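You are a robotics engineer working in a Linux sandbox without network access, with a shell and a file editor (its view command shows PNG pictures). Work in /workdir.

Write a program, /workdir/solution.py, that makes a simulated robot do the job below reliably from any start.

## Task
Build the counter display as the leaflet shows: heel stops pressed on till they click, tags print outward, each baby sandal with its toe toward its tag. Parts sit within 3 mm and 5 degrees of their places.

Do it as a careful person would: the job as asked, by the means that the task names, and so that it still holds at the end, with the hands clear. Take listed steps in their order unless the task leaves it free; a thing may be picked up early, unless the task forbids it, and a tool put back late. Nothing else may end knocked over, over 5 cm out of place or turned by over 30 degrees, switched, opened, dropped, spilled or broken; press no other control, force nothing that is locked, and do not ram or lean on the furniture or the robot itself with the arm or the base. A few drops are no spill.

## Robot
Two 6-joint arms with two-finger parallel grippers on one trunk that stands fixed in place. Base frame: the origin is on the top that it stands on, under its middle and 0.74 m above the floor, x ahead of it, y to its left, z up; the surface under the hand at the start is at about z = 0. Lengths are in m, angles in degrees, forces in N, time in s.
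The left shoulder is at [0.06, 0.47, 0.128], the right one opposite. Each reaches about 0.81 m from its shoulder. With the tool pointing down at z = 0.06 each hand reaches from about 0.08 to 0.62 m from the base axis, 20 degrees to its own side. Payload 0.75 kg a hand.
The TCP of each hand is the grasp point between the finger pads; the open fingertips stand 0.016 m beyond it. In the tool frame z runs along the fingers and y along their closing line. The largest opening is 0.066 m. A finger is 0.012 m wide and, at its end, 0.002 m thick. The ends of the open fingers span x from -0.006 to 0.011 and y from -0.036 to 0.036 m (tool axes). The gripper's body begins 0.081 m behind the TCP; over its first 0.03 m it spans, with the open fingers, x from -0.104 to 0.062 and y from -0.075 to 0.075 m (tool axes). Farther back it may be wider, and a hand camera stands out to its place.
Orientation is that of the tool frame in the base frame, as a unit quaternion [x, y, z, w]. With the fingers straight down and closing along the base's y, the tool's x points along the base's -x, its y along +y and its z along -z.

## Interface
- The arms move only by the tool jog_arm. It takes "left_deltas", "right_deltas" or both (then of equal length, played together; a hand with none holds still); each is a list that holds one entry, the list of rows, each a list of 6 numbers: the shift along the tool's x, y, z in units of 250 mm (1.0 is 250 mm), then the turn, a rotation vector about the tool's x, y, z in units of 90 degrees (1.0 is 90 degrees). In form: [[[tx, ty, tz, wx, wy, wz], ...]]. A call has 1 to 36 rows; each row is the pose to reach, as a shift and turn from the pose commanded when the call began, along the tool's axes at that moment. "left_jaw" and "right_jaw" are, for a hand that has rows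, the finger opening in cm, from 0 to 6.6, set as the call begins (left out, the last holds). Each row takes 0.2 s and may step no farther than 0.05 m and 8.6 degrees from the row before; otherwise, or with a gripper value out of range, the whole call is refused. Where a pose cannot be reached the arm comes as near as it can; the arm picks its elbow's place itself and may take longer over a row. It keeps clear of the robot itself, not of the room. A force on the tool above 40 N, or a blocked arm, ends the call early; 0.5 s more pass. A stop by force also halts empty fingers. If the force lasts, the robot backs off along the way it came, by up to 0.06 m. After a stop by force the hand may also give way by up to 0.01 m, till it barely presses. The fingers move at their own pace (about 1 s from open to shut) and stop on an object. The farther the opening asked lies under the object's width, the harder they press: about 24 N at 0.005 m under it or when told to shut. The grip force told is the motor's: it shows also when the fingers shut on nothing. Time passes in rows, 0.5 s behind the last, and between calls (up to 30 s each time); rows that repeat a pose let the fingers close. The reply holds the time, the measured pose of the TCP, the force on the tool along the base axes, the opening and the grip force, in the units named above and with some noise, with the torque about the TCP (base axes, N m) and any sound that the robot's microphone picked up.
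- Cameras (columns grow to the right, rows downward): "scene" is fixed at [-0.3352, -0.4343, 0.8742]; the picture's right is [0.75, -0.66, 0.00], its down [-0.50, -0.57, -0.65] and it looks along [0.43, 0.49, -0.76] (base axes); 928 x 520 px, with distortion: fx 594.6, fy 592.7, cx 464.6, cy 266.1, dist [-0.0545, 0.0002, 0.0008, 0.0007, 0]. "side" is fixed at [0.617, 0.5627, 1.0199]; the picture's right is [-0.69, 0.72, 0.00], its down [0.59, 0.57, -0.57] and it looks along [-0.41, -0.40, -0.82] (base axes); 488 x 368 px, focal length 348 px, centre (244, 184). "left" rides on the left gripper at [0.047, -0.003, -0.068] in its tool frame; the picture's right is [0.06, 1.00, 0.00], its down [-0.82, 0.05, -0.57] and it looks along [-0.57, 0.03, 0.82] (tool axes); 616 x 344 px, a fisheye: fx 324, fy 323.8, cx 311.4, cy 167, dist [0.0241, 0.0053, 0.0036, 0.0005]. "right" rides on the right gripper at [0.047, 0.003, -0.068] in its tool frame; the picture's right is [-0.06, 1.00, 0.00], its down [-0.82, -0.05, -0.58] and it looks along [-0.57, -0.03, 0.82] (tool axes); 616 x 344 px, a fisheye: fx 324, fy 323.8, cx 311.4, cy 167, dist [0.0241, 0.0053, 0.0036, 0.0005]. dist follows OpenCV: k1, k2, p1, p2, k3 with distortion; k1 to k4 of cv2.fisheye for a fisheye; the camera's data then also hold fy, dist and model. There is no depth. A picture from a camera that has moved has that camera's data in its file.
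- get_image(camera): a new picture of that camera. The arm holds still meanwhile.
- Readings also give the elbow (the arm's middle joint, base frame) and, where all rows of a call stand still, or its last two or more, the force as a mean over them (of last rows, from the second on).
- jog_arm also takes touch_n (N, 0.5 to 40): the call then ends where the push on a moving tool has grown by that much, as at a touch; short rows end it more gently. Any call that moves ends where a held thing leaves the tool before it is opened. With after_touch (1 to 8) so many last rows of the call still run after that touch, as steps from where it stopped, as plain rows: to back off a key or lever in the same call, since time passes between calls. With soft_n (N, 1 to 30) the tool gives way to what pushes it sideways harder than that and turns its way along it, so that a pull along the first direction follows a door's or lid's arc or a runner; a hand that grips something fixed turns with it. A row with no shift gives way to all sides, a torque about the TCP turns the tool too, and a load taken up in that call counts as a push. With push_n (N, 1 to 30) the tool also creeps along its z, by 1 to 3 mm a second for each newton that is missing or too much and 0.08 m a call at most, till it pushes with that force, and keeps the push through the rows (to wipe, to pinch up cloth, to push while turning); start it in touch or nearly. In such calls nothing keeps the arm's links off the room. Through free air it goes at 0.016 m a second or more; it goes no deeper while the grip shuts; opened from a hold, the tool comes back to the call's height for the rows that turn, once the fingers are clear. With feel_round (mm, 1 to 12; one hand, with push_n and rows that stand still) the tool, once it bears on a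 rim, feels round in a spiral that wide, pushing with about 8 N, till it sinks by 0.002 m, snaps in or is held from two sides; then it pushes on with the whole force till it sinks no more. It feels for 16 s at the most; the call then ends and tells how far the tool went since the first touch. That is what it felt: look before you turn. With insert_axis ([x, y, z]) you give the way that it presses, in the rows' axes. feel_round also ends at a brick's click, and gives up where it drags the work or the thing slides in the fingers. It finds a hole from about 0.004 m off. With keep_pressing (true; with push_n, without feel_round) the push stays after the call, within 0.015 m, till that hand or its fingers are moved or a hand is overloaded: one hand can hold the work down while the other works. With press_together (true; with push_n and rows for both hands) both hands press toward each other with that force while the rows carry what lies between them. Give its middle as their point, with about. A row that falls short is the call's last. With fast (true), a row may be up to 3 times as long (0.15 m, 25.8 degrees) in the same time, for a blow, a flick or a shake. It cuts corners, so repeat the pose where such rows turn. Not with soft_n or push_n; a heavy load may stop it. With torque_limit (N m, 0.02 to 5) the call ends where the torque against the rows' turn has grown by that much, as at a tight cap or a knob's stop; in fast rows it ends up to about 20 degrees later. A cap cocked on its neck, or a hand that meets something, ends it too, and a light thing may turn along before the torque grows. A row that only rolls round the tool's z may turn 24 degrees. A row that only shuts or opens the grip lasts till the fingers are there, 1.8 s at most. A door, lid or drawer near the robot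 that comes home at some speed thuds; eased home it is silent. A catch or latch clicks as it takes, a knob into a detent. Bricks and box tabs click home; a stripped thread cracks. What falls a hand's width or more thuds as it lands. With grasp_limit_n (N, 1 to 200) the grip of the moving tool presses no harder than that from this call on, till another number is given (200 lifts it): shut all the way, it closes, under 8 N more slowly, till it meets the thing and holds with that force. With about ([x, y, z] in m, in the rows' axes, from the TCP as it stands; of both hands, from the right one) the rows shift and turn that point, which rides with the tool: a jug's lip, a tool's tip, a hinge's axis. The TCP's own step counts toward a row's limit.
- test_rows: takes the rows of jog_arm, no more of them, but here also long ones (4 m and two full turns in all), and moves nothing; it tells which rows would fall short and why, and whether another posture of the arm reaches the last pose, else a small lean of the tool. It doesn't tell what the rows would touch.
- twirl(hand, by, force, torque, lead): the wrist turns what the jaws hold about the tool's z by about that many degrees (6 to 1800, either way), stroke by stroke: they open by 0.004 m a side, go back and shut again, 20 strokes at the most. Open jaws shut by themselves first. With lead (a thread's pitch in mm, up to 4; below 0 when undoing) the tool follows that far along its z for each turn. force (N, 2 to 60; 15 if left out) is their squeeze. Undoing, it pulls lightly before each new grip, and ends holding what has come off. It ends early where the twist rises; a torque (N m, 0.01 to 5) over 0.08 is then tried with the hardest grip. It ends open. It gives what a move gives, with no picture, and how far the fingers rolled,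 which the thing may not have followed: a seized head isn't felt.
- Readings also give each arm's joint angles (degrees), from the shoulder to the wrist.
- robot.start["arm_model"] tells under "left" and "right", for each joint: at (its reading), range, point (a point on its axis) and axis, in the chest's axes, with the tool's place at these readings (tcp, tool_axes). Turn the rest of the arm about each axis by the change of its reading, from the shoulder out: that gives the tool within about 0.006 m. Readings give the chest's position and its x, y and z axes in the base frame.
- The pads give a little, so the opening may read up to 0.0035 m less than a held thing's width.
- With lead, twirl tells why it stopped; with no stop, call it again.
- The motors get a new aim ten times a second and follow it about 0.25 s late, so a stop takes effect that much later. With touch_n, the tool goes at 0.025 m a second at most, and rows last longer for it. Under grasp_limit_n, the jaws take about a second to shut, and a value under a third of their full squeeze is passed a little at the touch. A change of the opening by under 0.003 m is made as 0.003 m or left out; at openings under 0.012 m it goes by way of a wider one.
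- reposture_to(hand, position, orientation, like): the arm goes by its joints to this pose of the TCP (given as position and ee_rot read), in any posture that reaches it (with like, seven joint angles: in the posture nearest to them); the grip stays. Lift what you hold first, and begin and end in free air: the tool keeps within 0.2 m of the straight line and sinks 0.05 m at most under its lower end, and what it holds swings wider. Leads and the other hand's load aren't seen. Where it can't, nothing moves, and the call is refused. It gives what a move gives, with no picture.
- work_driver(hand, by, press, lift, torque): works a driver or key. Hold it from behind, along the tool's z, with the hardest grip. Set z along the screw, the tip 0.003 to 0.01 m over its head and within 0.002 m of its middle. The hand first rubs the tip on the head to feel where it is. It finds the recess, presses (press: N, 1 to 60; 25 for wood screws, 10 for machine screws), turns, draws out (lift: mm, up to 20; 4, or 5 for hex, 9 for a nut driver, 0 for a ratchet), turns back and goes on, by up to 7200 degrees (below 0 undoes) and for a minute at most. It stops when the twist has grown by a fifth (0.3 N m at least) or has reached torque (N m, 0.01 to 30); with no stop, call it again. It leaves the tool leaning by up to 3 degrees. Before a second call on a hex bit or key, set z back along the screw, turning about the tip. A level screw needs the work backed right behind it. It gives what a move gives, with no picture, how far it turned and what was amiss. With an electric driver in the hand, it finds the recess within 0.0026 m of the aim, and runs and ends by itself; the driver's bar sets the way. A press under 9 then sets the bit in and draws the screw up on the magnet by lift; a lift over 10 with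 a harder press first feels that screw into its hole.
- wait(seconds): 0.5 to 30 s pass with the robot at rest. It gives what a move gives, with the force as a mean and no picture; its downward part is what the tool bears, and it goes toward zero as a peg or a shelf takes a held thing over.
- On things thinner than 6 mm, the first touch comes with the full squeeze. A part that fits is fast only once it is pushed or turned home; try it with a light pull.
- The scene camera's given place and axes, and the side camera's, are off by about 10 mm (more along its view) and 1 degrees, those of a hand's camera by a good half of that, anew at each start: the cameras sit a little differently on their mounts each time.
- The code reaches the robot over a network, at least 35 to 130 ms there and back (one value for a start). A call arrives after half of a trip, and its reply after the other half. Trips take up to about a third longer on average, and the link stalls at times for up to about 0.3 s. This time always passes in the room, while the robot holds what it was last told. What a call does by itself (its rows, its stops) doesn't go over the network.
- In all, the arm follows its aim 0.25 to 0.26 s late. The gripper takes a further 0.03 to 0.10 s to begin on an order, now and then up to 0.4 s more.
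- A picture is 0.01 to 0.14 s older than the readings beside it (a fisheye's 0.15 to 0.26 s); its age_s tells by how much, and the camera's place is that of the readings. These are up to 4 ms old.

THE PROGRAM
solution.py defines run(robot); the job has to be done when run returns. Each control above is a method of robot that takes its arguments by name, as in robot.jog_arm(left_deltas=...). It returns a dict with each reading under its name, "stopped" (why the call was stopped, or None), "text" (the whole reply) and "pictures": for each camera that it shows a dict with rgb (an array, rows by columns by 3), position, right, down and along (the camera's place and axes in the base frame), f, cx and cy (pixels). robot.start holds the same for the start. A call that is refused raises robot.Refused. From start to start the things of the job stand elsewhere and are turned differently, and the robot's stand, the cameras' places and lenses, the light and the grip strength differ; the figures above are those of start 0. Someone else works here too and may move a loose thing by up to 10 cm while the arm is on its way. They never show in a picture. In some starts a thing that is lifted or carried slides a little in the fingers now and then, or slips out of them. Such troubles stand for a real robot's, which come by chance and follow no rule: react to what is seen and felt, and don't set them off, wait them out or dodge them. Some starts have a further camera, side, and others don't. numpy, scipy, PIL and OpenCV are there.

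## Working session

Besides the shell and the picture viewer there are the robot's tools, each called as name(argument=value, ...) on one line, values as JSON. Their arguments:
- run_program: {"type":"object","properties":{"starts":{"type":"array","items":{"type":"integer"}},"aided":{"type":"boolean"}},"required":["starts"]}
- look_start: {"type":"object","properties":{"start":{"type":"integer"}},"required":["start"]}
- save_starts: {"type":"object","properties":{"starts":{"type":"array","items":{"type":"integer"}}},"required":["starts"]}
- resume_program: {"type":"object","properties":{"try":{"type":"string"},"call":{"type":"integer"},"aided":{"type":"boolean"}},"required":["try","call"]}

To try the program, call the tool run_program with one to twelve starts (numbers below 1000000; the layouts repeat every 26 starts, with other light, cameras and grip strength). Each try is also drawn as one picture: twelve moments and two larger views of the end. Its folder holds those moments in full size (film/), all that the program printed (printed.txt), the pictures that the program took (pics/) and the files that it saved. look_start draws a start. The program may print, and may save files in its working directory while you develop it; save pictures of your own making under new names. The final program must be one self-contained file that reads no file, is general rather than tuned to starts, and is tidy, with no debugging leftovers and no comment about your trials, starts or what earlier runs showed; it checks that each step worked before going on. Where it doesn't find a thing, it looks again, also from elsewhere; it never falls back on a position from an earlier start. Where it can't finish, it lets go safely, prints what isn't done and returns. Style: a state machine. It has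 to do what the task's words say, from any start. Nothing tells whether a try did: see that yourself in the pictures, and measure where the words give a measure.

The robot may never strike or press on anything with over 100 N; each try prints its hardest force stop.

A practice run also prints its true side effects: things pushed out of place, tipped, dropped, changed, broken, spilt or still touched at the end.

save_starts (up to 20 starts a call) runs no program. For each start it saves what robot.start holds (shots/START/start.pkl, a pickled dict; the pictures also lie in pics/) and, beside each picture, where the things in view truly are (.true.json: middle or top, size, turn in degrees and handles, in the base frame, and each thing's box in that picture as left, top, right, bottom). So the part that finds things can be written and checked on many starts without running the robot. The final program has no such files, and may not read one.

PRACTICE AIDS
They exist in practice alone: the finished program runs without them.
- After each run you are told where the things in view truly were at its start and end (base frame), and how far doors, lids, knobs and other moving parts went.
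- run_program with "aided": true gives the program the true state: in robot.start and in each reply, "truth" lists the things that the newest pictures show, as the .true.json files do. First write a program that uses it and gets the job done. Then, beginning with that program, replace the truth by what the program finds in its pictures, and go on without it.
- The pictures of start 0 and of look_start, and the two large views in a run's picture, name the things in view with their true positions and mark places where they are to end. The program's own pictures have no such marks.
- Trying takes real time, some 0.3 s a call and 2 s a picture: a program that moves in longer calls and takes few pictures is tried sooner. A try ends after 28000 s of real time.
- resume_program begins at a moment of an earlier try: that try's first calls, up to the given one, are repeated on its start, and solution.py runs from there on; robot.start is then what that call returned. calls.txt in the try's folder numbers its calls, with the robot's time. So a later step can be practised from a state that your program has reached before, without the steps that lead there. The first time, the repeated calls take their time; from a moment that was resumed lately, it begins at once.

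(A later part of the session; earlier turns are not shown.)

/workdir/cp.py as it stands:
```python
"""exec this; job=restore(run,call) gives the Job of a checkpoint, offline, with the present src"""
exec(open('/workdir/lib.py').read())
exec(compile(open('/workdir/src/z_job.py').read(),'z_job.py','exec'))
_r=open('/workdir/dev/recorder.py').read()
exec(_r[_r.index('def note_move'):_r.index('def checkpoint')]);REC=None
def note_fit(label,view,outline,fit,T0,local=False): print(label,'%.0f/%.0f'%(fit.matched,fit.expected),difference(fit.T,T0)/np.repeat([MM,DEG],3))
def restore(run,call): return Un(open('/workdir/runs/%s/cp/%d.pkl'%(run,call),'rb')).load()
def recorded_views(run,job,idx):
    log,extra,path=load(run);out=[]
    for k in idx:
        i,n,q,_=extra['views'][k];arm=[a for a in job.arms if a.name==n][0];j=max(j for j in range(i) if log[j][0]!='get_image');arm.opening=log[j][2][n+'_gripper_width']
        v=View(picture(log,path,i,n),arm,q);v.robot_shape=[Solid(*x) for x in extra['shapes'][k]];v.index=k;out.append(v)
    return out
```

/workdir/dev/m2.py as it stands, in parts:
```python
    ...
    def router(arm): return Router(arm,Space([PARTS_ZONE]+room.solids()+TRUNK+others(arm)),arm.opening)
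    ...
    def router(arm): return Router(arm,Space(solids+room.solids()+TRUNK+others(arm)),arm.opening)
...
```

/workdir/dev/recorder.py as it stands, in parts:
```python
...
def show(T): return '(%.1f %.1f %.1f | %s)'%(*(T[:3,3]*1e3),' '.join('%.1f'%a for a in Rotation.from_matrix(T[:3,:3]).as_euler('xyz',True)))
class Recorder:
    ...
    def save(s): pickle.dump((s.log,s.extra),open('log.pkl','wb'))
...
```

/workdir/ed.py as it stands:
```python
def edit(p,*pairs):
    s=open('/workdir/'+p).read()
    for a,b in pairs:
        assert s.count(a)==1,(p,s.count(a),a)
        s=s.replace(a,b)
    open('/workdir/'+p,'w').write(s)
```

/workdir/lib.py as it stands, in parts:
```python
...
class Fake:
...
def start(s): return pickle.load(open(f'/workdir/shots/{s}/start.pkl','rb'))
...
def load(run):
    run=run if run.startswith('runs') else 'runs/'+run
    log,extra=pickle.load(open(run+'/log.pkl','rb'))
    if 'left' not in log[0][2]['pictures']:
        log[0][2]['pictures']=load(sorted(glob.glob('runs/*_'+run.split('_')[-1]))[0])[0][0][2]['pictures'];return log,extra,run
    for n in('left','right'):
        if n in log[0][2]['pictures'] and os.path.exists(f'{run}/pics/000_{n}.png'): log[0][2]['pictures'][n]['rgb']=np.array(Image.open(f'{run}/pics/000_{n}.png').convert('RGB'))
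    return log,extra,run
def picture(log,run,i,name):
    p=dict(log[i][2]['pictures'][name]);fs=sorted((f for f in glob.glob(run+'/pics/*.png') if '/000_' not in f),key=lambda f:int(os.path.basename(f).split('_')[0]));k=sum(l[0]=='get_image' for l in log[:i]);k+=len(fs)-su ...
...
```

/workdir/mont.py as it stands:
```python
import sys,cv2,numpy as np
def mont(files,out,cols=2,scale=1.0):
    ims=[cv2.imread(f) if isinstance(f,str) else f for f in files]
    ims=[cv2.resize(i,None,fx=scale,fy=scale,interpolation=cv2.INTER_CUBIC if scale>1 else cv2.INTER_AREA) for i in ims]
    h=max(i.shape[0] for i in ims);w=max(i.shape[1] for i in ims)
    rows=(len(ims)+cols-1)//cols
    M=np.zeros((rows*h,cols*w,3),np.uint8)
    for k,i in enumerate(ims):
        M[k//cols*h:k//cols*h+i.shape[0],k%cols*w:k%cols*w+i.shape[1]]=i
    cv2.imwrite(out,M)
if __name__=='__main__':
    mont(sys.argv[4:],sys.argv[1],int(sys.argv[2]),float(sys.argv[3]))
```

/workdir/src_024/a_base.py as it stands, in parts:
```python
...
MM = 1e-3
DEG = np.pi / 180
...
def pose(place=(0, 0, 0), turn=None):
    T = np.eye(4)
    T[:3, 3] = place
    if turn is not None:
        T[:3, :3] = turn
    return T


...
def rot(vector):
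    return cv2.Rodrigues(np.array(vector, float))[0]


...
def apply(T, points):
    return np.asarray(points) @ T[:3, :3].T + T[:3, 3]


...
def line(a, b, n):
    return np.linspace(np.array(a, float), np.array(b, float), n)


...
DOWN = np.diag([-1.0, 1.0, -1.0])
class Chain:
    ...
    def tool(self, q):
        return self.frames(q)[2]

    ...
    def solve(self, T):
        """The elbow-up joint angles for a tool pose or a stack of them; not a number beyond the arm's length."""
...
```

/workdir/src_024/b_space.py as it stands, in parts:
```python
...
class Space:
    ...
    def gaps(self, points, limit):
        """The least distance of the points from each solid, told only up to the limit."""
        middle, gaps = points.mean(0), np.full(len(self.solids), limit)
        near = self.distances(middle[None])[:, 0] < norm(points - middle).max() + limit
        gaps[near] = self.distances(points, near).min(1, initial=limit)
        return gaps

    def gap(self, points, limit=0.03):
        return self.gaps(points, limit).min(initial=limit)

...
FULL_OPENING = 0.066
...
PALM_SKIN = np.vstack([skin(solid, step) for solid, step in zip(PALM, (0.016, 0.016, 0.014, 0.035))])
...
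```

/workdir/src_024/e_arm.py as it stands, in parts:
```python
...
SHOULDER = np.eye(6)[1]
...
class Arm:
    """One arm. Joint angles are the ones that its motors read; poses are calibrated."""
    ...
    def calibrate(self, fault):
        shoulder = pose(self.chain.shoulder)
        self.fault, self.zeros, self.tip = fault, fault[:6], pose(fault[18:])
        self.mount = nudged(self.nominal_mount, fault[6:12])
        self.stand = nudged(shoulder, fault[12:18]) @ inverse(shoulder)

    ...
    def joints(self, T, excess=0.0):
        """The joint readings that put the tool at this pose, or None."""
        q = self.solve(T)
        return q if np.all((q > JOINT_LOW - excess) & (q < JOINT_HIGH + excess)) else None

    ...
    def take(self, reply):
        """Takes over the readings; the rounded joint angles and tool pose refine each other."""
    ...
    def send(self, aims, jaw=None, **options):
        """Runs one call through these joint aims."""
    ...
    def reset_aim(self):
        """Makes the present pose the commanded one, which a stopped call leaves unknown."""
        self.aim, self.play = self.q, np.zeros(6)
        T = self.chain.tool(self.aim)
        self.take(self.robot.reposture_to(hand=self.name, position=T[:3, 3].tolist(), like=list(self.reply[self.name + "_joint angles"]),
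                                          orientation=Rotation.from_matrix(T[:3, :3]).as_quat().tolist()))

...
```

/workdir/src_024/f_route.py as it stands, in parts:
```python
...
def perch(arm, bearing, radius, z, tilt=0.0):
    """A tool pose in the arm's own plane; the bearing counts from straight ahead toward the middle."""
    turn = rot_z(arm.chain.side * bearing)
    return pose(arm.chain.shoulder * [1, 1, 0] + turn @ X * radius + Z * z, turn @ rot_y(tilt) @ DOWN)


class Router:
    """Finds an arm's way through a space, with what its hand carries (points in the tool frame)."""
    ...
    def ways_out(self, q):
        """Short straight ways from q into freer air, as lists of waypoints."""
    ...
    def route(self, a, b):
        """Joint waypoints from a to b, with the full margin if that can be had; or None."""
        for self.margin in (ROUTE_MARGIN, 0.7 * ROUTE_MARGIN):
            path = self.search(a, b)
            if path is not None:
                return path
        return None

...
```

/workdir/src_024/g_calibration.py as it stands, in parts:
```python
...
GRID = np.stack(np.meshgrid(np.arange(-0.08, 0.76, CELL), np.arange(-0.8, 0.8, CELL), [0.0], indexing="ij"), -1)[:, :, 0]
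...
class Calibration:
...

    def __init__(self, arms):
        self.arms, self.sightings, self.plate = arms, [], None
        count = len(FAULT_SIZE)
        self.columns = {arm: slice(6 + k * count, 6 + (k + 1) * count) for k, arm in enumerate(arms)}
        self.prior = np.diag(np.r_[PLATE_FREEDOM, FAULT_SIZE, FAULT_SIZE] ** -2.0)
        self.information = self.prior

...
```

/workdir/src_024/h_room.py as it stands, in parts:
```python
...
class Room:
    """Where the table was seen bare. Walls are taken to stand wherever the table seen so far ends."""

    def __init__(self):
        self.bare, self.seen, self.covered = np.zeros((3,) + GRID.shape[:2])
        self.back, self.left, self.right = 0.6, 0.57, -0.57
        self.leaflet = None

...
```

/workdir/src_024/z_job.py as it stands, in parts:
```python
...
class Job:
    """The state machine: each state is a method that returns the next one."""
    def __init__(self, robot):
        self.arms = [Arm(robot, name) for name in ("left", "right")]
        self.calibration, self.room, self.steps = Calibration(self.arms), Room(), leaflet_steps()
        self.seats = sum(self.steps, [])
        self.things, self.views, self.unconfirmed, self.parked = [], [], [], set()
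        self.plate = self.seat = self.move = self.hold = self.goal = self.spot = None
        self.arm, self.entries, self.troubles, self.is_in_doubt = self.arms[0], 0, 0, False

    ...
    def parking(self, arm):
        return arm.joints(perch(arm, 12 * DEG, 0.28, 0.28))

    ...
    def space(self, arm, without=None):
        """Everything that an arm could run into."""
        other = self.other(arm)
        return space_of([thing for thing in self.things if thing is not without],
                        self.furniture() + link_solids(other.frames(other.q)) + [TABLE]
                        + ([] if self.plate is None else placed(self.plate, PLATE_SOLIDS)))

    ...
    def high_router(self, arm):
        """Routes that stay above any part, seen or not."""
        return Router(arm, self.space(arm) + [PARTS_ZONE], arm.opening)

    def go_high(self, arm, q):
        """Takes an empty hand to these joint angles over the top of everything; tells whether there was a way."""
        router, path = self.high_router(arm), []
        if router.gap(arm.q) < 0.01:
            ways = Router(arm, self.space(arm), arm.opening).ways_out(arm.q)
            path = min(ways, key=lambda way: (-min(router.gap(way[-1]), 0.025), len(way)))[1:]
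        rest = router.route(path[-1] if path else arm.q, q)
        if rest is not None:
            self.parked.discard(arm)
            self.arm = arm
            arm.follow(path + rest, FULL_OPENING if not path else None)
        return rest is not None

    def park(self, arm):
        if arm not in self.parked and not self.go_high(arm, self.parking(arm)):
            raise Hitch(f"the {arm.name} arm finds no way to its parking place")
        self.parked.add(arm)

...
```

View /workdir/v/a.png

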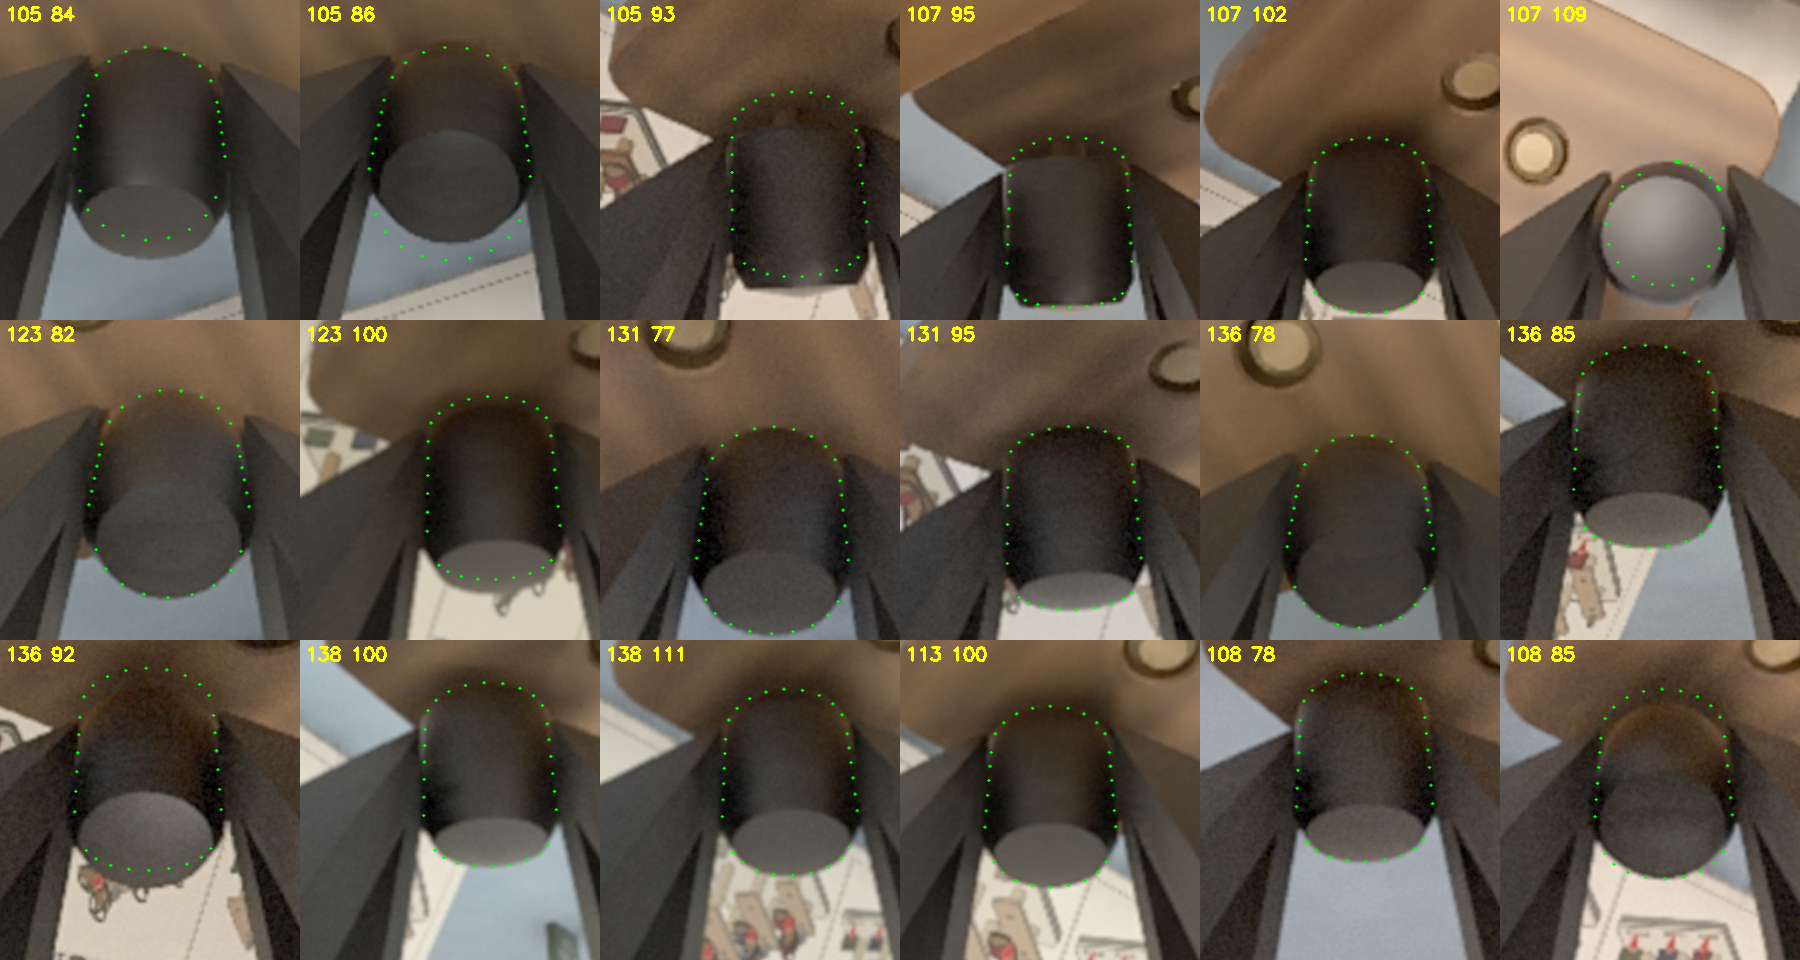

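```bash
cd /workdir; cat > t30.py <<'EOF'
exec(open('fits.py').read())
import re
for f in sorted(glob.glob('runs/02[024]_*/notes.txt')):
    run=f.split('/')[1];log,extra,_=load(run)
    if 'faults' not in extra: continue
    arms={n:Arm(Fake(log[0][2]),n) for n in('left','right')}
    for n,a in arms.items(): a.calibrate(extra['faults'][n])
    L=open(f).read().splitlines();cur=None
    for k,l in enumerate(L):
        if ' MOVE ' in l: cur=l if (sys.argv[1] in l.split('(')[0] and 'relay' not in l) else None
        if 'PRESS' in l: cur=None
        if cur and ' sink ' in l and ' miss ' in L[k-1]:
            i=int(l.split()[0]);n='left' if 'left_deltas' in log[i][1] else 'right';a=arms[n]
            a.take(log[i-1][2]);q0=a.q;a.take(log[i][2]);q1=a.q
            p=np.array([0,0,.018]);d=apply(a.tool(q1),p)-apply(a.tool(q0+SHOULDER*(q1-q0)),p)
            print(run[9:],n[0],cur.split('tilt')[1][:6],'miss',L[k-1].split('miss')[1][:19],'drift',d/MM,'dq',(q1-q0)/DEG*10,l.split('sink')[1][:14])
EOF
python3 t30.py stop
```

```text
108 r  30 30 miss  [-0.2 -0.6] h 8.5  drift [ 0.5  0.1  0.1] dq [-0.3 14.2  0.1 -0.0 -1.1 -1.3]  13.0 -> -2.9 
108 r  20 20 miss  [-0.8 -0.7] h 10.9 drift [ 0.3 -0.4  2.1] dq [ 0.2 14.1 -4.3 -1.9  5.3  0.1]  15.7 -> 3.7 [
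108 r  10 10 miss  [-0.4  0.4] h 10.8 drift [ 0.3 -0.1  0.4] dq [-0.2 20.1 -0.7 -0.2  0.4 -0.0]  15.3 -> -2.3 
111 l  0 0 o miss  [-0.2  0.1] h 14.0 drift [ 0.6 -0.9  1.6] dq [ 0.5 27.8 -3.3 -0.1  2.0 -2.3]  18.5 -> -1.3 
111 l  0 0 o miss  [0.6 0.4] h 11.4 [ drift [-1.2  0.2 -0.5] dq [ 0.9 19.7  1.0 -0.2  1.4 -0.1]  15.9 -> -1.8 
111 r  20 20 miss  [-0.3 -0.4] h 5.5  drift [ 0.8  0.5 -0.4] dq [ 0.1 12.7  1.3 -1.2 -3.5  3.8]  10.0 -> -3.7 
113 l  0 0 o miss  [0.1 0.6] h 11.0 [ drift [ 0.3  0.4  1.1] dq [-0.9 19.2 -2.2  0.8  2.9  0.9]  15.5 -> -0.5 
113 r  20 20 miss  [0.2 0. ] h 13.6 [ drift [-0.5 -0.1 -0.2] dq [ 2.5 17.6  0.5 -6.1  0.7  3.0]  18.1 -> 0.0 [
113 r  0 0 o miss  [-0.1 -0.3] h 10.9 drift [ 0.3  0.4 -1.6] dq [ 0.2 19.8  3.0 -0.3 -4.1  0.2]  15.4 -> -3.9 
105 l  10 10 miss  [-0.2  0.6] h 11.7 drift [ 0.2 -1.4  0.9] dq [ 0.9 23.5 -1.9  1.1  0.4 -0.8]  16.2 -> 1.7 [
105 l  0 0 o miss  [ 0.4 -0.3] h 12.6 drift [ 1.6 -1.5  1.9] dq [-0.2 22.7 -3.8 -0.3 -0.8  3.1]  17.1 -> 1.8 [
105 l  0 0 o miss  [-0.4  0.4] h 12.8 drift [ 0.3 -1.2  1.0] dq [-1.1 23.2 -1.9  4.0 -0.1 -3.0]  17.3 -> 0.8 [
105 r  30 30 miss  [ 0.2 -0.1] h 14.3 drift [ 1.7  0.3  4.5] dq [-0.0 18.7 -7.1 -3.8  4.0  3.2]  18.8 -> 3.3 [
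107 r  30 30 miss  [ 0.4 -0.1] h 14.8 drift [ 1.2  1.6  4.5] dq [-0.1 18.4 -6.7 -0.2  1.2  0.1]  19.3 -> 2.7 [
107 r  20 20 miss  [-0.4  0.3] h 15.7 drift [-0.2 -1.2  0.1] dq [-0.3 22.5 -0.8 -0.4  3.9  3.8]  20.2 -> -2.6 
107 r  30 30 miss  [ 0.4 -0.2] h 13.2 drift [ 1.8  0.9  0.3] dq [-0.0 17.8 -0.7 -0.7 -4.6  0.1]  17.7 -> 2.2 [
107 r  10 10 miss  [-0.2 -0.2] h 11.0 drift [ 0.5  0.1 -2.5] dq [-0.3 16.0  4.9 -0.1 -6.2  3.2]  15.5 -> -1.5 
123 l  0 0 o miss  [-0.2  0.1] h 11.7 drift [ 1.1  0.5 -0.2] dq [-0.4 22.7  0.5 -2.2 -2.0 -1.1]  16.2 -> -1.5 
123 l  0 0 o miss  [-0.3  0.4] h 13.9 drift [ 0.3 -0.6  0.1] dq [ 0.2 22.4 -0.2 -0.1 -1.4  0.2]  18.4 -> -1.0 
123 r  30 30 miss  [0.4 0.4] h 14.0 [ drift [-1.1  0.1 -2.0] dq [ 0.9 13.2  3.3 -0.0 -2.0  2.0]  18.5 -> 2.8 [
131 l  10 10 miss  [-0.1 -0.6] h 13.4 drift [ 1.2 -0.7  1.0] dq [-1.7 33.5 -1.8  2.8 -0.8 -3.9]  17.9 -> -3.2 
131 l  0 0 o miss  [0.2 0.3] h 15.1 [ drift [-0.5 -0.3  0.3] dq [ 1.4 30.5 -0.6 -1.5  1.1 -1.0]  19.6 -> -3.1 
131 r  30 30 miss  [-0.2 -0.5] h 10.2 drift [ 0.8  2.2  1.4] dq [ 0.1 17.8 -0.5 -0.1 -6.4  0.9]  14.7 -> -2.9 
136 l  0 0 o miss  [ 0.5 -0.4] h 14.0 drift [-0.6  0.5 -2.5] dq [-0.1 24.9  5.1  0.1 -5.2  0.0]  18.5 -> -3.5 
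136 r  30 30 miss  [-0.2  0.1] h 17.0 drift [-0.0  0.2 -3.8] dq [-0.0 18.6  7.2  0.6 -7.0  0.6]  21.5 -> -3.7 
136 r  30 30 miss  [0.1 0.4] h 13.2 [ drift [-1.4 -0.7 -2.4] dq [ 0.2 15.8  3.3  1.9  0.3 -0.2]  17.7 -> -0.8 
138 l  0 0 o miss  [-0.1  0.2] h 13.7 drift [-0.4 -1.5 -0.0] dq [ 0.3 19.1 -0.0  3.0 -1.9 -0.3]  18.2 -> 2.3 [
138 r  30 30 miss  [-0.5 -0.3] h 14.6 drift [-0.4  1.0 -1.5] dq [ 0.7 16.6  3.5  0.5 -5.4 -3.0]  19.1 -> -0.6 
138 r  20 20 miss  [-0.2  0.3] h 13.3 drift [ 0.1  0.6  2.7] dq [ 0.3 20.7 -4.8 -0.2  3.4  0.1]  17.8 -> 0.2 [
```

```bash
cd /workdir; cat > rp.py <<'EOF'
"""replay(run) -> per jog call: dict(i,arm,aim0,q0,play0,aim1,q1,play1,rows)"""
exec(open('/workdir/fits.py').read())
class Rep:
    def __init__(s,start): s.start=start;s.r=None
    def jog_arm(s,**k): return s.r
def replay(run):
    log,extra,_=load(run);rb=Rep(log[0][2]);arms={n:Arm(rb,n) for n in('left','right')};out={}
    for n,a in arms.items(): a.calibrate(extra['faults'][n])
    for i,(name,k,r) in enumerate(log):
        if name=='wait':
            for a in arms.values(): a.take(r)
        if name=='reposture_to': a=arms[k['hand']];a.aim,a.play=a.q,np.zeros(6);a.take(r)
        if name=='jog_arm':
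            n='left' if 'left_deltas' in k else 'right';a=arms[n];base=a.chain.tool(a.aim)
            aims=[a.chain.solve(base@pose(np.array(x[:3])*.25,rot(np.array(x[3:])*np.pi/2))) for x in k[n+'_deltas'][0]]
            d=dict(i=i,arm=a,aim0=a.aim,q0=a.q,play0=a.play.copy(),aims=aims);rb.r=r
            try: a.send(aims)
            except Trouble: pass
            d.update(aim1=a.aim,q1=a.q,play1=a.play.copy());out[i]=d
    return out
EOF
cat > t31.py <<'EOF'
exec(open('rp.py').read())
D=[]
for f in sorted(glob.glob('runs/02[024]_*/notes.txt')):
    run=f.split('/')[1]
    if 'faults' not in load(run)[1]: continue
    R=replay(run);L=open(f).read().splitlines();cur=None
    for k,l in enumerate(L):
        if ' MOVE ' in l: cur=l
        if 'PRESS' in l: cur=None
        if cur and ' sink ' in l and ' miss ' in L[k-1]:
            i=int(l.split()[0]);d=R[i];hist=[j for j in range(i-1,i-12,-1) if j in R]
            n=1
            while ' miss ' in L[k-n-1]: n+=1
            lag=np.array([R[j]['aim1']-R[j]['q1'] for j in hist[:n+1]])
            last=R[i-1]
            D.append(dict(kind=cur.split()[3]+cur.split()[4],relay='relay' in cur,dq=d['q1']-d['q0'],play=d['play0'],lag=d['aim0']-d['q0'],lags=lag,dl=last['q1']-last['q0'],da=last['aim1']-last['aim0'],q=d['q0'],run=run,arm=d['arm'].name,end=float(l.split('->')[1].split()[0])))
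pickle.dump(D,open('/tmp/D.pkl','wb'))
A=lambda k:np.array([d[k] for d in D])
ok=np.array([d['end']<0 for d in D]);print(len(D),ok.sum())
for j in (0,2,3,4,5):
    dq=A('dq')[ok,j]/DEG
    print(j,'mean %.2f rms %.2f'%(dq.mean(),dq.std()),*('%s %.2f'%(k,np.corrcoef(dq,A(k)[ok,j])[0,1]) for k in('play','lag','dl','da')),'lag mean %.2f sd %.2f'%(A('lag')[ok,j].mean()/DEG,A('lag')[ok,j].std()/DEG))
import PIL.ImageDraw as ID
im=Image.new('RGB',(1500,600),'white');dr=ID.Draw(im)
for c,j in enumerate((0,2,3,4,5)):
    for r,key in enumerate(('lag','play')):
        x0,y0=150+300*c,150+300*r;dr.line((x0-140,y0,x0+140,y0),fill='gray');dr.line((x0,y0-140,x0,y0+140),fill='gray');dr.text((x0-140,y0-140),'%d %s'%(j,key),fill='black')
        for d,o in zip(D,ok):
            x=x0+d[key][j]*(100/DEG if key=='lag' else 100);y=y0-d['dq'][j]/DEG*150;dr.ellipse((x-2,y-2,x+2,y+2),fill='blue' if o else 'red')
im.save('v/a.png')
EOF
python3 t31.py
```

```text
239 136
0 mean -0.00 rms 0.07 play 0.37 lag 0.59 dl 0.41 da 0.38 lag mean -0.01 sd 0.15
2 mean 0.01 rms 0.23 play 0.43 lag 0.57 dl 0.19 da 0.33 lag mean -0.04 sd 0.47
3 mean 0.01 rms 0.16 play 0.53 lag 0.48 dl 0.33 da 0.53 lag mean 0.26 sd 0.40
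4 mean -0.09 rms 0.24 play 0.58 lag 0.68 dl 0.09 da 0.43 lag mean -0.14 sd 0.30
5 mean -0.03 rms 0.18 play 0.46 lag 0.47 dl 0.15 da 0.36 lag mean -0.09 sd 0.29
```

View /workdir/v/a.png

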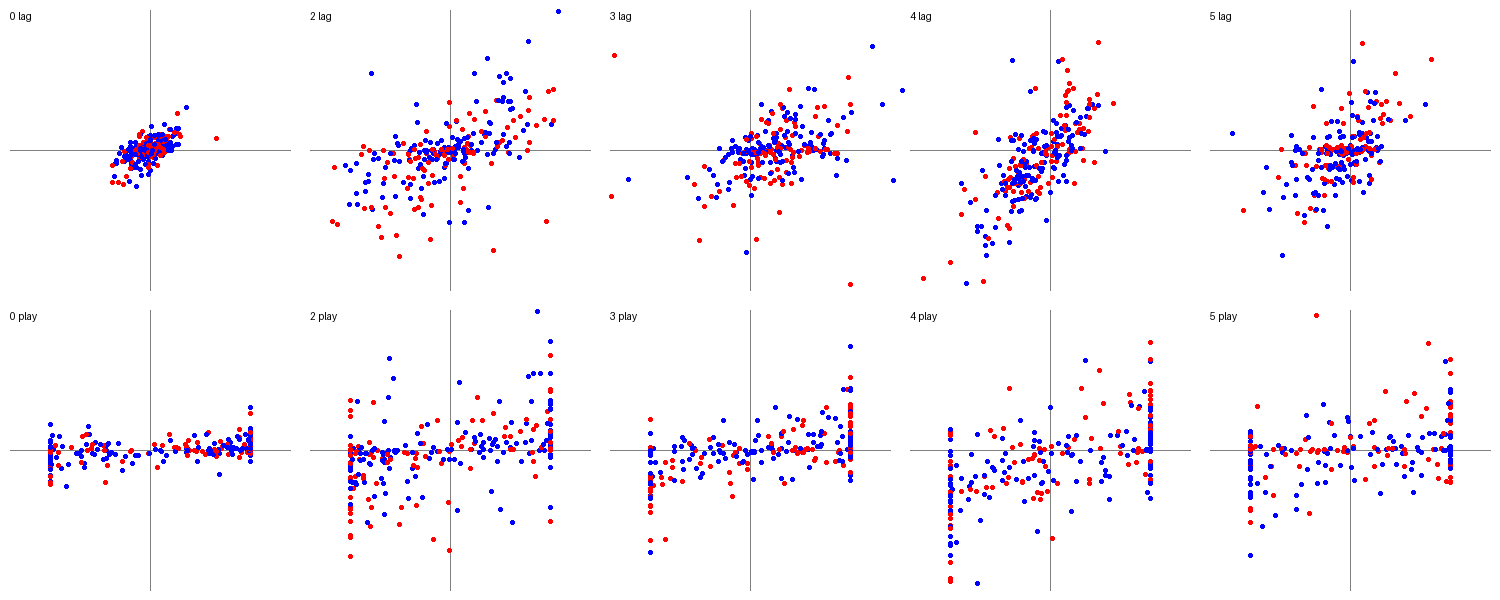

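```bash
cd /workdir; cat > t32.py <<'EOF'
exec(open('lib.py').read())
D=pickle.load(open('/tmp/D.pkl','rb'));A=lambda k:np.array([d[k] for d in D])
ok=np.array([d['end']<1 for d in D]);ml=np.array([d['lags'].mean(0) for d in D]);side=np.array([d['arm']=='right' for d in D])*2-1.
for j in (0,2,3,4,5):
    y=A('dq')[ok,j]/DEG
    for names,cols in (('lag 1',[A('lag')[:,j]/DEG]),('lag play 1',[A('lag')[:,j]/DEG,A('play')[:,j]]),('lag mean 1',[A('lag')[:,j]/DEG,ml[:,j]/DEG]),('lag side 1',[A('lag')[:,j]/DEG,side]),('lag q3 q5 1',[A('lag')[:,j]/DEG,np.sin(A('q')[:,3]),np.sin(A('q')[:,5])])):
        M=np.c_[np.array(cols).T,np.ones(len(D))][ok];c=np.linalg.lstsq(M,y,rcond=None)[0];print(j,names,c,'res %.3f of %.3f'%((y-M@c).std(),y.std()))
runs=sorted(set(A('run')))
for r in runs:
    print(r,*[np.median(ml[(A('run')==r)&(A('arm')==a)],0)/DEG for a in('left','right') if ((A('run')==r)&(A('arm')==a)).any()])
EOF
python3 t32.py
```

```text
0 lag 1 [0.31 0.  ] res 0.061 of 0.076
0 lag play 1 [ 0.29  0.01 -0.  ] res 0.060 of 0.076
0 lag mean 1 [ 0.41 -0.14 -0.  ] res 0.059 of 0.076
0 lag side 1 [0.32 0.01 0.  ] res 0.060 of 0.076
0 lag q3 q5 1 [ 0.32 -0.1  -0.01 -0.  ] res 0.057 of 0.076
2 lag 1 [0.3  0.01] res 0.180 of 0.227
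2 lag play 1 [0.24 0.07 0.02] res 0.175 of 0.227
2 lag mean 1 [ 0.45 -0.21  0.04] res 0.175 of 0.227
2 lag side 1 [ 0.3  -0.    0.01] res 0.179 of 0.227
2 lag q3 q5 1 [0.3  0.02 0.03 0.01] res 0.179 of 0.227
3 lag 1 [ 0.24 -0.05] res 0.160 of 0.188
3 lag play 1 [ 0.16  0.08 -0.04] res 0.151 of 0.188
3 lag mean 1 [ 0.63 -0.45 -0.04] res 0.146 of 0.188
3 lag side 1 [ 0.25 -0.03 -0.06] res 0.158 of 0.188
3 lag q3 q5 1 [ 0.24  0.06 -0.02 -0.04] res 0.159 of 0.188
4 lag 1 [ 0.57 -0.01] res 0.172 of 0.242
4 lag play 1 [ 0.43  0.08 -0.03] res 0.165 of 0.242
4 lag mean 1 [ 0.74 -0.32 -0.05] res 0.165 of 0.242
4 lag side 1 [ 0.57  0.03 -0.  ] res 0.170 of 0.242
4 lag q3 q5 1 [ 0.57 -0.15 -0.03 -0.01] res 0.169 of 0.242
5 lag 1 [0.34 0.  ] res 0.172 of 0.199
5 lag play 1 [ 0.27  0.05 -0.01] res 0.169 of 0.199
5 lag mean 1 [ 0.5  -0.26 -0.01] res 0.167 of 0.199
5 lag side 1 [0.34 0.02 0.01] res 0.171 of 0.199
5 lag q3 q5 1 [ 0.35 -0.11  0.01 -0.01] res 0.171 of 0.199
020_start108 [-0.09 -0.25  0.06  0.38 -0.05 -0.11] [-0.09 -0.05  0.14  0.42 -0.27 -0.11]
020_start110 [ 0.06 -0.01  0.11  0.34 -0.17  0.  ]
020_start111 [-0.06 -0.23  0.24  0.14 -0.21 -0.1 ] [-0.04 -0.68  0.37  0.73 -0.31 -0.1 ]
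020_start113 [-0.08 -0.23  0.23  0.34 -0.25 -0.07] [ 0.05 -0.71 -0.38 -0.01 -0.03 -0.02]
022_start105 [ 0.06 -0.1   0.14  0.1  -0.03  0.04] [-0.05  0.16  0.11  0.62 -0.15 -0.04]
022_start107 [ 0.04 -0.62 -0.05 -0.   -0.12  0.03] [-0.09 -0.37  0.37  0.25 -0.31 -0.02]
022_start112 [ 0.04 -0.8  -0.08 -0.   -0.16  0.14] [ 0.03 -0.46  0.55  0.62 -0.48 -0.15]
022_start123 [ 0.01 -0.63 -0.15  0.07 -0.13 -0.06] [-0.12 -0.48  0.69  0.37 -0.59 -0.04]
024_start131 [-0.06 -0.17  0.1   0.42 -0.21 -0.24] [-0.03 -0.55 -0.53  0.08 -0.01  0.05]
024_start136 [ 0.01 -0.09  0.16  0.22 -0.28 -0.04] [ 0.11 -0.4   0.43  0.16 -0.32  0.09]
024_start138 [ 0.05 -0.45 -0.24 -0.05 -0.02  0.06] [-0.05 -0.79  0.02  0.11 -0.13  0.01]
```

```bash
cd /workdir; grep -n "TROUBLE" -B3 -A3 runs/024_start131/notes.txt | grep -v "miss \|down\|still" | cut -c1-170; cat > t33.py <<'EOF'
exec(open('cp.py').read())
log,extra,path=load('024_start134')
st=dict(log[0][2]);st['pictures']={n:picture(log,path,0,n) for n in('left','right')}
job=Job(Fake(st))
for a in job.arms:
    print(a.name,a.q/DEG,show(a.tool()))
    R=job.high_router(a)
    for nm,q in(('now',a.q),('park',job.parking(a))):
        g=R.gaps(q);n=len(R.space.solids);k=np.argsort(g)[:4];print(nm,[(int(i//n),int(i%n),round(g[i]*1e3)) for i in k],n)
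    print(R.route(a.q,job.parking(a)))
EOF
python3 t33.py
```

```text
321-530 t850   set [-0.5 -1.2  0.2  0.2  0.3  0. ] [0.6, -8.2, 2.9] 32.6
322-534 t855   confirm v102 39/42 [ 0.  -0.7  0.7  0.1  0.   0.1]
323-534 t855 MOVE red tag (76.0 75.3 0.7 | -0.0 0.1 -89.9) -> red tag in the left column left tilt 10 10 open 58 cost 0.2 0.2
324:534 t855 TROUBLE the right arm finds no way to its parking place
325-537 t860 MOVE red tag (76.0 75.3 0.7 | -0.0 0.1 -89.9) -> red tag in the left column left tilt 20 20 open 58 cost 0.0 0.5
326-542 t875   confirm v103 42/42 [ 0.3 -0.5 -0.5 -0.  -0.   0.3]Traceback (most recent call last):
  File "/workdir/t33.py", line 3, in <module>
    st=dict(log[0][2]);st['pictures']={n:picture(log,path,0,n) for n in('left','right')}
                                         ~~~~~~~^^^^^^^^^^^^^^
  File "<string>", line 38, in picture
IndexError: list index out of range
```

```bash
cd /workdir; cat > t33.py <<'EOF'
exec(open('cp.py').read())
log,extra,path=load('024_start134')
st=dict(log[0][2]);st['pictures']=start(4)['pictures']
job=Job(Fake(st))
def tell(job,a):
    print(a.name,a.q/DEG,show(a.tool()))
    R=job.high_router(a)
    for nm,q in(('now',a.q),('park',job.parking(a))):
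        g=R.gaps(q);n=len(R.space.solids);k=np.argsort(g)[:4];print(nm,[(int(i//n),int(i%n),round(g[i]*1e3)) for i in k],n)
    print(R.route(a.q,job.parking(a)))
for a in job.arms: tell(job,a)
job=restore('024_start131',534);tell(job,job.arms[1])
a=job.arms[1];router=job.high_router(a)
ways=Router(a,job.space(a),a.opening).ways_out(a.q)
for w in ways: print(len(w),show(a.tool(w[-1])),round(router.gap(w[-1])*1e3))
EOF
python3 t33.py
```

```text
left [52.82 20.33 64.44  0.01 96.   52.6 ] (335.6 106.6 216.3 | 179.39 -0.48 179.78)
now [(1, 20, 60), (3, 1, 60), (0, 2, 60), (0, 0, 60)] 30
park [(2, 18, 49), (3, 1, 60), (0, 0, 60), (0, 1, 60)] 30
[array([ 0.21, -0.25,  1.67, -0.  ,  1.73, -0.  ])]
right [-43.94 -16.81 110.69  -0.03  87.31 -43.88] (251.0 -654.3 212.5 | 179.20 -0.88 179.94)
now [(1, 19, -161), (0, 19, -160), (2, 19, -136), (3, 1, 60)] 30
park [(2, 19, 49), (3, 1, 60), (0, 0, 60), (0, 1, 60)] 30
[array([ 0.21, -0.25,  1.67,  0.  ,  1.73, -0.  ])]
right [ 87.85  42.    54.98   1.09  85.09 -93.17] (74.2 74.2 70.7 | -179.95 -0.33 0.47)
now [(0, 78, -62), (1, 40, 8), (1, 78, 12), (0, 39, 20)] 79
park [(2, 58, 57), (3, 1, 60), (0, 0, 60), (0, 1, 60)] 79
None
1 (74.2 74.2 70.7 | -179.95 -0.33 0.47) -62
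```

```bash
cd /workdir; cat > e2.py <<'EOF'
from ed import edit
edit('src/z_job.py',
('''        router, path = self.high_router(arm), []
        if router.gap(arm.q) < 0.01:
            ways = Router(arm, self.space(arm), arm.opening).ways_out(arm.q)
            path = min(ways, key=lambda way: (-min(router.gap(way[-1]), 0.025), len(way)))[1:]
        rest = router.route(path[-1] if path else arm.q, q)
        if rest is not None:
            self.parked.discard(arm)
            self.arm = arm
            arm.follow(path + rest, FULL_OPENING if not path else None)
        return rest is not None
''','''        router, ways = self.high_router(arm), []
        is_high = router.gap(arm.q) > 0.01
        if not is_high:
            ways = Router(arm, self.space(arm), arm.opening).ways_out(arm.q)[1:]
            ways.sort(key=lambda way: (-min(router.gap(way[-1]), 0.025), len(way)))
        for way in ways[:2] + [[arm.q]]:
            rest = router.route(way[-1], q)
            if rest is not None:
                self.parked.discard(arm)
                self.arm = arm
                arm.follow(way[1:] + rest, FULL_OPENING if is_high else None)
                return True
        return False
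'''))
EOF
python3 e2.py; cat > t34.py <<'EOF'
exec(open('cp.py').read())
def follow(s,path,jaw=None,stride=0): s.q=s.aim=path[-1];s.paths.append(path)
Arm.follow=follow
sts=[(s,start(s)) for s in range(26)]
for f in sorted(glob.glob('runs/02[024]_*')):
    st=dict(load(f)[0][0][2]);st['pictures']=start(4)['pictures'];sts.append((f[14:],st))
for s,st in sts:
    job=Job(Fake(st));txt=''
    for a in job.arms: a.paths=[];txt+=' %s'%np.round(a.tool()[:3,3]*1e3)
    try:
        job.park(job.arms[1]);a=job.arms[0];ok=job.go_high(a,a.joints(perch(a,62*DEG,.36,.3)))
        print(s,txt,ok,[len(p) for a in job.arms for p in a.paths])
    except Trouble as e: print(s,txt,e)
EOF
python3 t34.py
```

```text
0  [304. 180. 247.] [ 329. -126.  217.] True [1, 1]
1  [372. 395. 267.] [285. -44. 246.] True [1, 1]
2  [395. 470. 203.] [ 305. -286.  327.] True [2, 1]
3  [348.  59. 216.] [ 344. -237.  259.] True [1, 1]
4  [324. 138. 217.] [ 311. -165.  262.] True [1, 1]
5  [276.  85. 271.] [ 302. -182.  261.] True [1, 1]
6  [364. 204. 217.] [ 332. -115.  217.] True [1, 1]
7  [370. 192. 217.] [ 327. -132.  217.] True [1, 1]
8  [332. 117. 217.] [ 354. -220.  218.] True [1, 1]
9  [375. 183. 217.] [ 337. -102.  216.] True [1, 1]
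10  [309. 282. 302.] [283. -54. 253.] True [1, 1]
11  [398. 601. 206.] [ 273. -225.  332.] True [5, 1]
12  [397. 469. 288.] [ 339. -399.  294.] True [1, 1]
13  [302. 185. 294.] [345. -73. 216.] True [1, 1]
14  [321. 146. 217.] [ 324. -138.  217.] True [1, 1]
15  [288.  -8. 215.] [ 377. -448.  256.] True [1, 1]
16  [350.  42. 216.] [ 339. -244.  255.] True [1, 1]
17  [325. 137. 217.] [ 308. -172.  255.] True [1, 1]
18  [304. 181. 249.] [339. -93. 216.] True [1, 1]
19  [282. 214. 301.] [286. -36. 243.] True [1, 1]
20  [351.  33. 216.] [ 316. -274.  306.] True [1, 1]
21  [347.  60. 216.] [ 368. -196.  217.] True [1, 1]
22  [323. 141. 217.] [ 326. -136.  239.] True [1, 1]
23  [343.  80. 216.] [ 345. -234.  217.] True [1, 1]
24  [339.  95. 258.] [ 303. -182.  260.] True [1, 1]
25  [395. 470. 203.] [ 299. -388.  332.] True [2, 1]
108  [328. 129. 217.] [ 375. -181.  217.] True [1, 2]
110  [355. 220. 217.] [342. -81. 216.] True [1, 1]
111  [313. 163. 267.] [ 336. -109.  217.] True [1, 1]
113  [368. 196. 217.] [ 268. -106.  217.] True [1, 1]
105  [282. 214. 311.] [288. -14. 216.] True [1, 1]
107  [344.  81. 254.] [ 308. -173.  286.] True [1, 1]
112  [340.  92. 216.] [ 314. -161.  271.] True [1, 1]
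123  [412. 289. 217.] [346. -69. 216.] True [2, 1]
131  [323. 266. 248.] [289.   4. 215.] True [1, 1]
134  [336. 107. 216.] [ 251. -654.  212.] True [1, 4]
136  [310. 169. 258.] [ 332. -116.  217.] True [1, 1]
138  [336. 104. 216.] [ 298. -188.  255.] True [1, 1]
```

```bash
cd /workdir; cat > t35.py <<'EOF'
exec(open('cp.py').read())
def follow(s,path,jaw=None,stride=0): s.q=s.aim=path[-1];s.paths.append(path)
Arm.follow=follow
rng=np.random.default_rng(1);job0=Job(Fake(start(4)));bad=n=0;t=time.time()
while n<150:
    job=job0;job.parked=set();P=[]
    for a in job.arms:
        a.paths=[];p=rng.uniform((.2,-.08,.2),(.45,.72,.34))*[1,-a.chain.side,1];a.q=a.aim=a.joints(pose(p,DOWN));P.append(p)
    if any(a.q is None for a in job.arms) or P[0][1]-P[1][1]<.24: continue
    n+=1
    try:
        job.park(job.arms[1]);a=job.arms[0];assert job.go_high(a,a.joints(perch(a,62*DEG,.36,.3)))
    except Exception as e: print(np.round(np.array(P)*1e3).tolist(),repr(e))
print(time.time()-t)
EOF
python3 t35.py
```

```text
[[407.0, 247.0, 277.0], [207.0, -523.0, 275.0]] Hitch('the right arm finds no way to its parking place')
[[338.0, 661.0, 200.0], [241.0, -496.0, 255.0]] Hitch('the right arm finds no way to its parking place')
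[[210.0, 535.0, 234.0], [283.0, -383.0, 340.0]] AssertionError()
[[280.0, 290.0, 249.0], [387.0, -545.0, 202.0]] Hitch('the right arm finds no way to its parking place')
19.53522539138794
```

```bash
cd /workdir; cat > e3.py <<'EOF'
from ed import edit
edit('src/h_room.py',
('''    def __init__(self):
        self.bare, self.seen, self.covered = np.zeros((3,) + GRID.shape[:2])
        self.back, self.left, self.right = 0.6, 0.57, -0.57
''','''    def __init__(self, arms):
        self.bare, self.seen, self.covered = np.zeros((3,) + GRID.shape[:2])
        hands = np.vstack([apply(arm.tool(), PALM_SKIN) for arm in arms])[:, 1]
        self.back, self.left, self.right = 0.6, max(0.57, hands.max() + 0.025), min(-0.57, hands.min() - 0.025)
'''))
edit('src/z_job.py',('Room(), leaflet','Room(self.arms), leaflet'))
EOF
python3 e3.py; grep -n "Room()" *.py src/*.py | cut -c1-80; sed -i 's/    n+=1/    n+=1;job.room=Room(job.arms)/' t35.py; python3 t35.py
```

```text
e3.py:11:edit('src/z_job.py',('Room(), leaflet','Room(self.arms), leaflet'))
solution.py:1787:        self.calibration, self.room, self.steps = Calibration(s
12.13442873954773
```

```bash
cd /workdir; sed -n 1,118p src/c_view.py
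```

```text
# ---------------------------------------------------------------- pictures and outline fitting

# A stretch of outline: points, the directions along it and out of it, and the image feature that is high inside.
Edge = namedtuple("Edge", "points along outward feature weight")
Fit = namedtuple("Fit", "T information matched expected")


def edge(points, along, outward, feature, weight=1.0):
    points = np.asarray(points, float)
    return Edge(points, np.broadcast_to(along, points.shape), np.broadcast_to(outward, points.shape), feature, weight)


def straight(a, b, n, outward, feature, weight=1.0):
    a, b = np.array(a, float), np.array(b, float)
    return edge(a + (np.arange(n)[:, None] + 0.5) / n * (b - a), unit(b - a), outward, feature, weight)


def arc(centre, radius, angles, feature, weight=1.0, sense=1):
    out = np.c_[np.cos(angles), np.sin(angles), np.zeros(len(angles))]
    return edge(np.asarray(centre) + radius * out, np.cross(Z, out), sense * out, feature, weight)


def rounded_rectangle(half_x, half_y, radius, z, step, feature):
    edges = []
    for k in range(4):
        R = rot_z(k * np.pi / 2)
        a, b = (half_x, half_y) if k % 2 == 0 else (half_y, half_x)
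        edges.append(straight(R @ (a, radius - b, z), R @ (a, b - radius, z), int(2 * (b - radius) / step), R @ X, feature))
        edges.append(arc(R @ (a - radius, b - radius, z), radius, (k + np.array([0.2, 0.5, 0.8])) * np.pi / 2, feature))
    return edges


def finger_outline(opening):
    """The fingers' straight edges as the hand camera sees them, in the tool frame."""
    edges = []
    for side in (1, -1):
        def at(x, y, z):
            return np.array([x, side * (y + opening / 2 / MM), z]) * MM
        edges += [straight(at(-16.85, 4.14, -25), at(-3.0, 0.27, 12.7), 14, -side * Y, "dark"),
                  straight(at(-0.5, -0.06, 16), at(4.5, -0.04, 16), 3, -side * Y, "dark"),
                  straight(at(8.4, 2.72, 14), at(15.3, 17.57, -20), 14, X, "dark")]
    return edges


FINGER_SHADOW = np.array([[-32, 8.4, -67], [-16.85, 4.1, -25], [-1.8, 0, 16], [8, 0, 16], [8, 1.9, 16], [17.8, 23.2, -33],
                          [21.5, 31, -40], [25.3, 31, -50], [26, 45, -62], [-32, 60, -67]]) * MM


class View:
    """One picture of a hand camera, with the camera's calibrated pose."""

    def __init__(self, picture, arm, q):
        self.picture, self.arm, self.q, self.opening = picture, arm, q, arm.opening
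        self.robot_shape = []
        self.rgb = np.asarray(picture["rgb"], np.float32)
        self.focal = np.array([picture["f"], picture.get("fy", picture["f"])])
        self.centre = np.array([picture["cx"], picture["cy"]])
        self.lens = np.r_[np.array(picture["dist"][:4])[::-1], 1.0]
        self.features = {}
        self.refresh()

    def refresh(self):
        """Takes over the arm's present calibration."""
        self.tool = self.arm.tool(self.q)
        self.T = self.arm.camera(self.q)
        self.eye = self.T[:3, 3]
        blocked = np.zeros(self.rgb.shape[:2], np.uint8)
        rim = np.vstack([line(a, b, 8) for a, b in zip(FINGER_SHADOW, FINGER_SHADOW[1:])]) + Y * self.opening / 2
        for side in (1, -1):
            uv = self.project(apply(self.tool, rim * [1, side, 1]))
            cv2.fillPoly(blocked, [np.round(uv).astype(np.int32)], 1)
        self.blocked = cv2.dilate(blocked, np.ones((7, 7), np.uint8)).astype(np.float32)

    def project(self, points):
        local = (points - self.eye) @ self.T[:3, :3]
        off_axis = np.hypot(local[..., 0], local[..., 1]) + 1e-12
        angle = np.minimum(np.arctan2(off_axis, local[..., 2]), 1.7)
        return local[..., :2] * (angle * np.polyval(self.lens, angle ** 2) / off_axis)[..., None] * self.focal + self.centre

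    def rays(self, uv):
        flat = (np.asarray(uv, float) - self.centre) / self.focal
        angles = np.linspace(0, 1.5, 300)
        angle = np.interp(norm(flat), angles * np.polyval(self.lens, angles ** 2), angles)[..., None]
        return np.concatenate([unit(flat) * np.sin(angle), np.cos(angle)], -1) @ self.T[:3, :3].T

    def on_level(self, uv, z):
        """Where the pixels' rays meet the plane at this height."""
        rays = self.rays(uv)
        return self.eye + rays * ((z - self.eye[2]) / np.minimum(rays[..., 2:], -1e-3))

    def sample(self, image, uv, outside=0):
        uv = uv.astype(np.float32)
        flat = uv.reshape(len(uv), -1, 2)
        values = cv2.remap(image, flat[..., 0], flat[..., 1], cv2.INTER_LINEAR, borderValue=(outside,) * 4)
        return values.reshape(uv.shape[:-1] + image.shape[2:])

    def is_clear(self, uv):
        """Whether the pixels lie in the picture and beside the fingers."""
        return self.sample(self.blocked, uv, outside=1) < 0.01

    def depth_image(self, space, slack):
        height, width = self.rgb.shape[:2]
        uv = np.stack(np.meshgrid(np.arange(1.5, width, 4), np.arange(1.5, height, 4)), -1)
        depth = space.depth(self.eye, self.rays(uv.reshape(-1, 2)), slack).reshape(uv.shape[:2])
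        return cv2.resize(depth.astype(np.float32), (width, height), interpolation=cv2.INTER_NEAREST)

    def feature(self, name):
        if name not in self.features:
            self.features[name] = FEATURES[name](self.feature, self).astype(np.float32)
        return self.features[name]

    def match(self, edges, T, reach, occluders=None, masked=True, lenient=False):
        """Seeks the picture's edge across each outline point, up to reach pixels away; if lenient, any strong edge will do."""
        points = np.vstack([e.points for e in edges])
        along, outward = (np.vstack([getattr(e, key) for e in edges]) @ T[:3, :3].T for key in ("along", "outward"))
        names = np.concatenate([[e.feature] * len(e.points) for e in edges])
        weights = np.concatenate([[e.weight] * len(e.points) for e in edges])
        world = apply(T, points)
```

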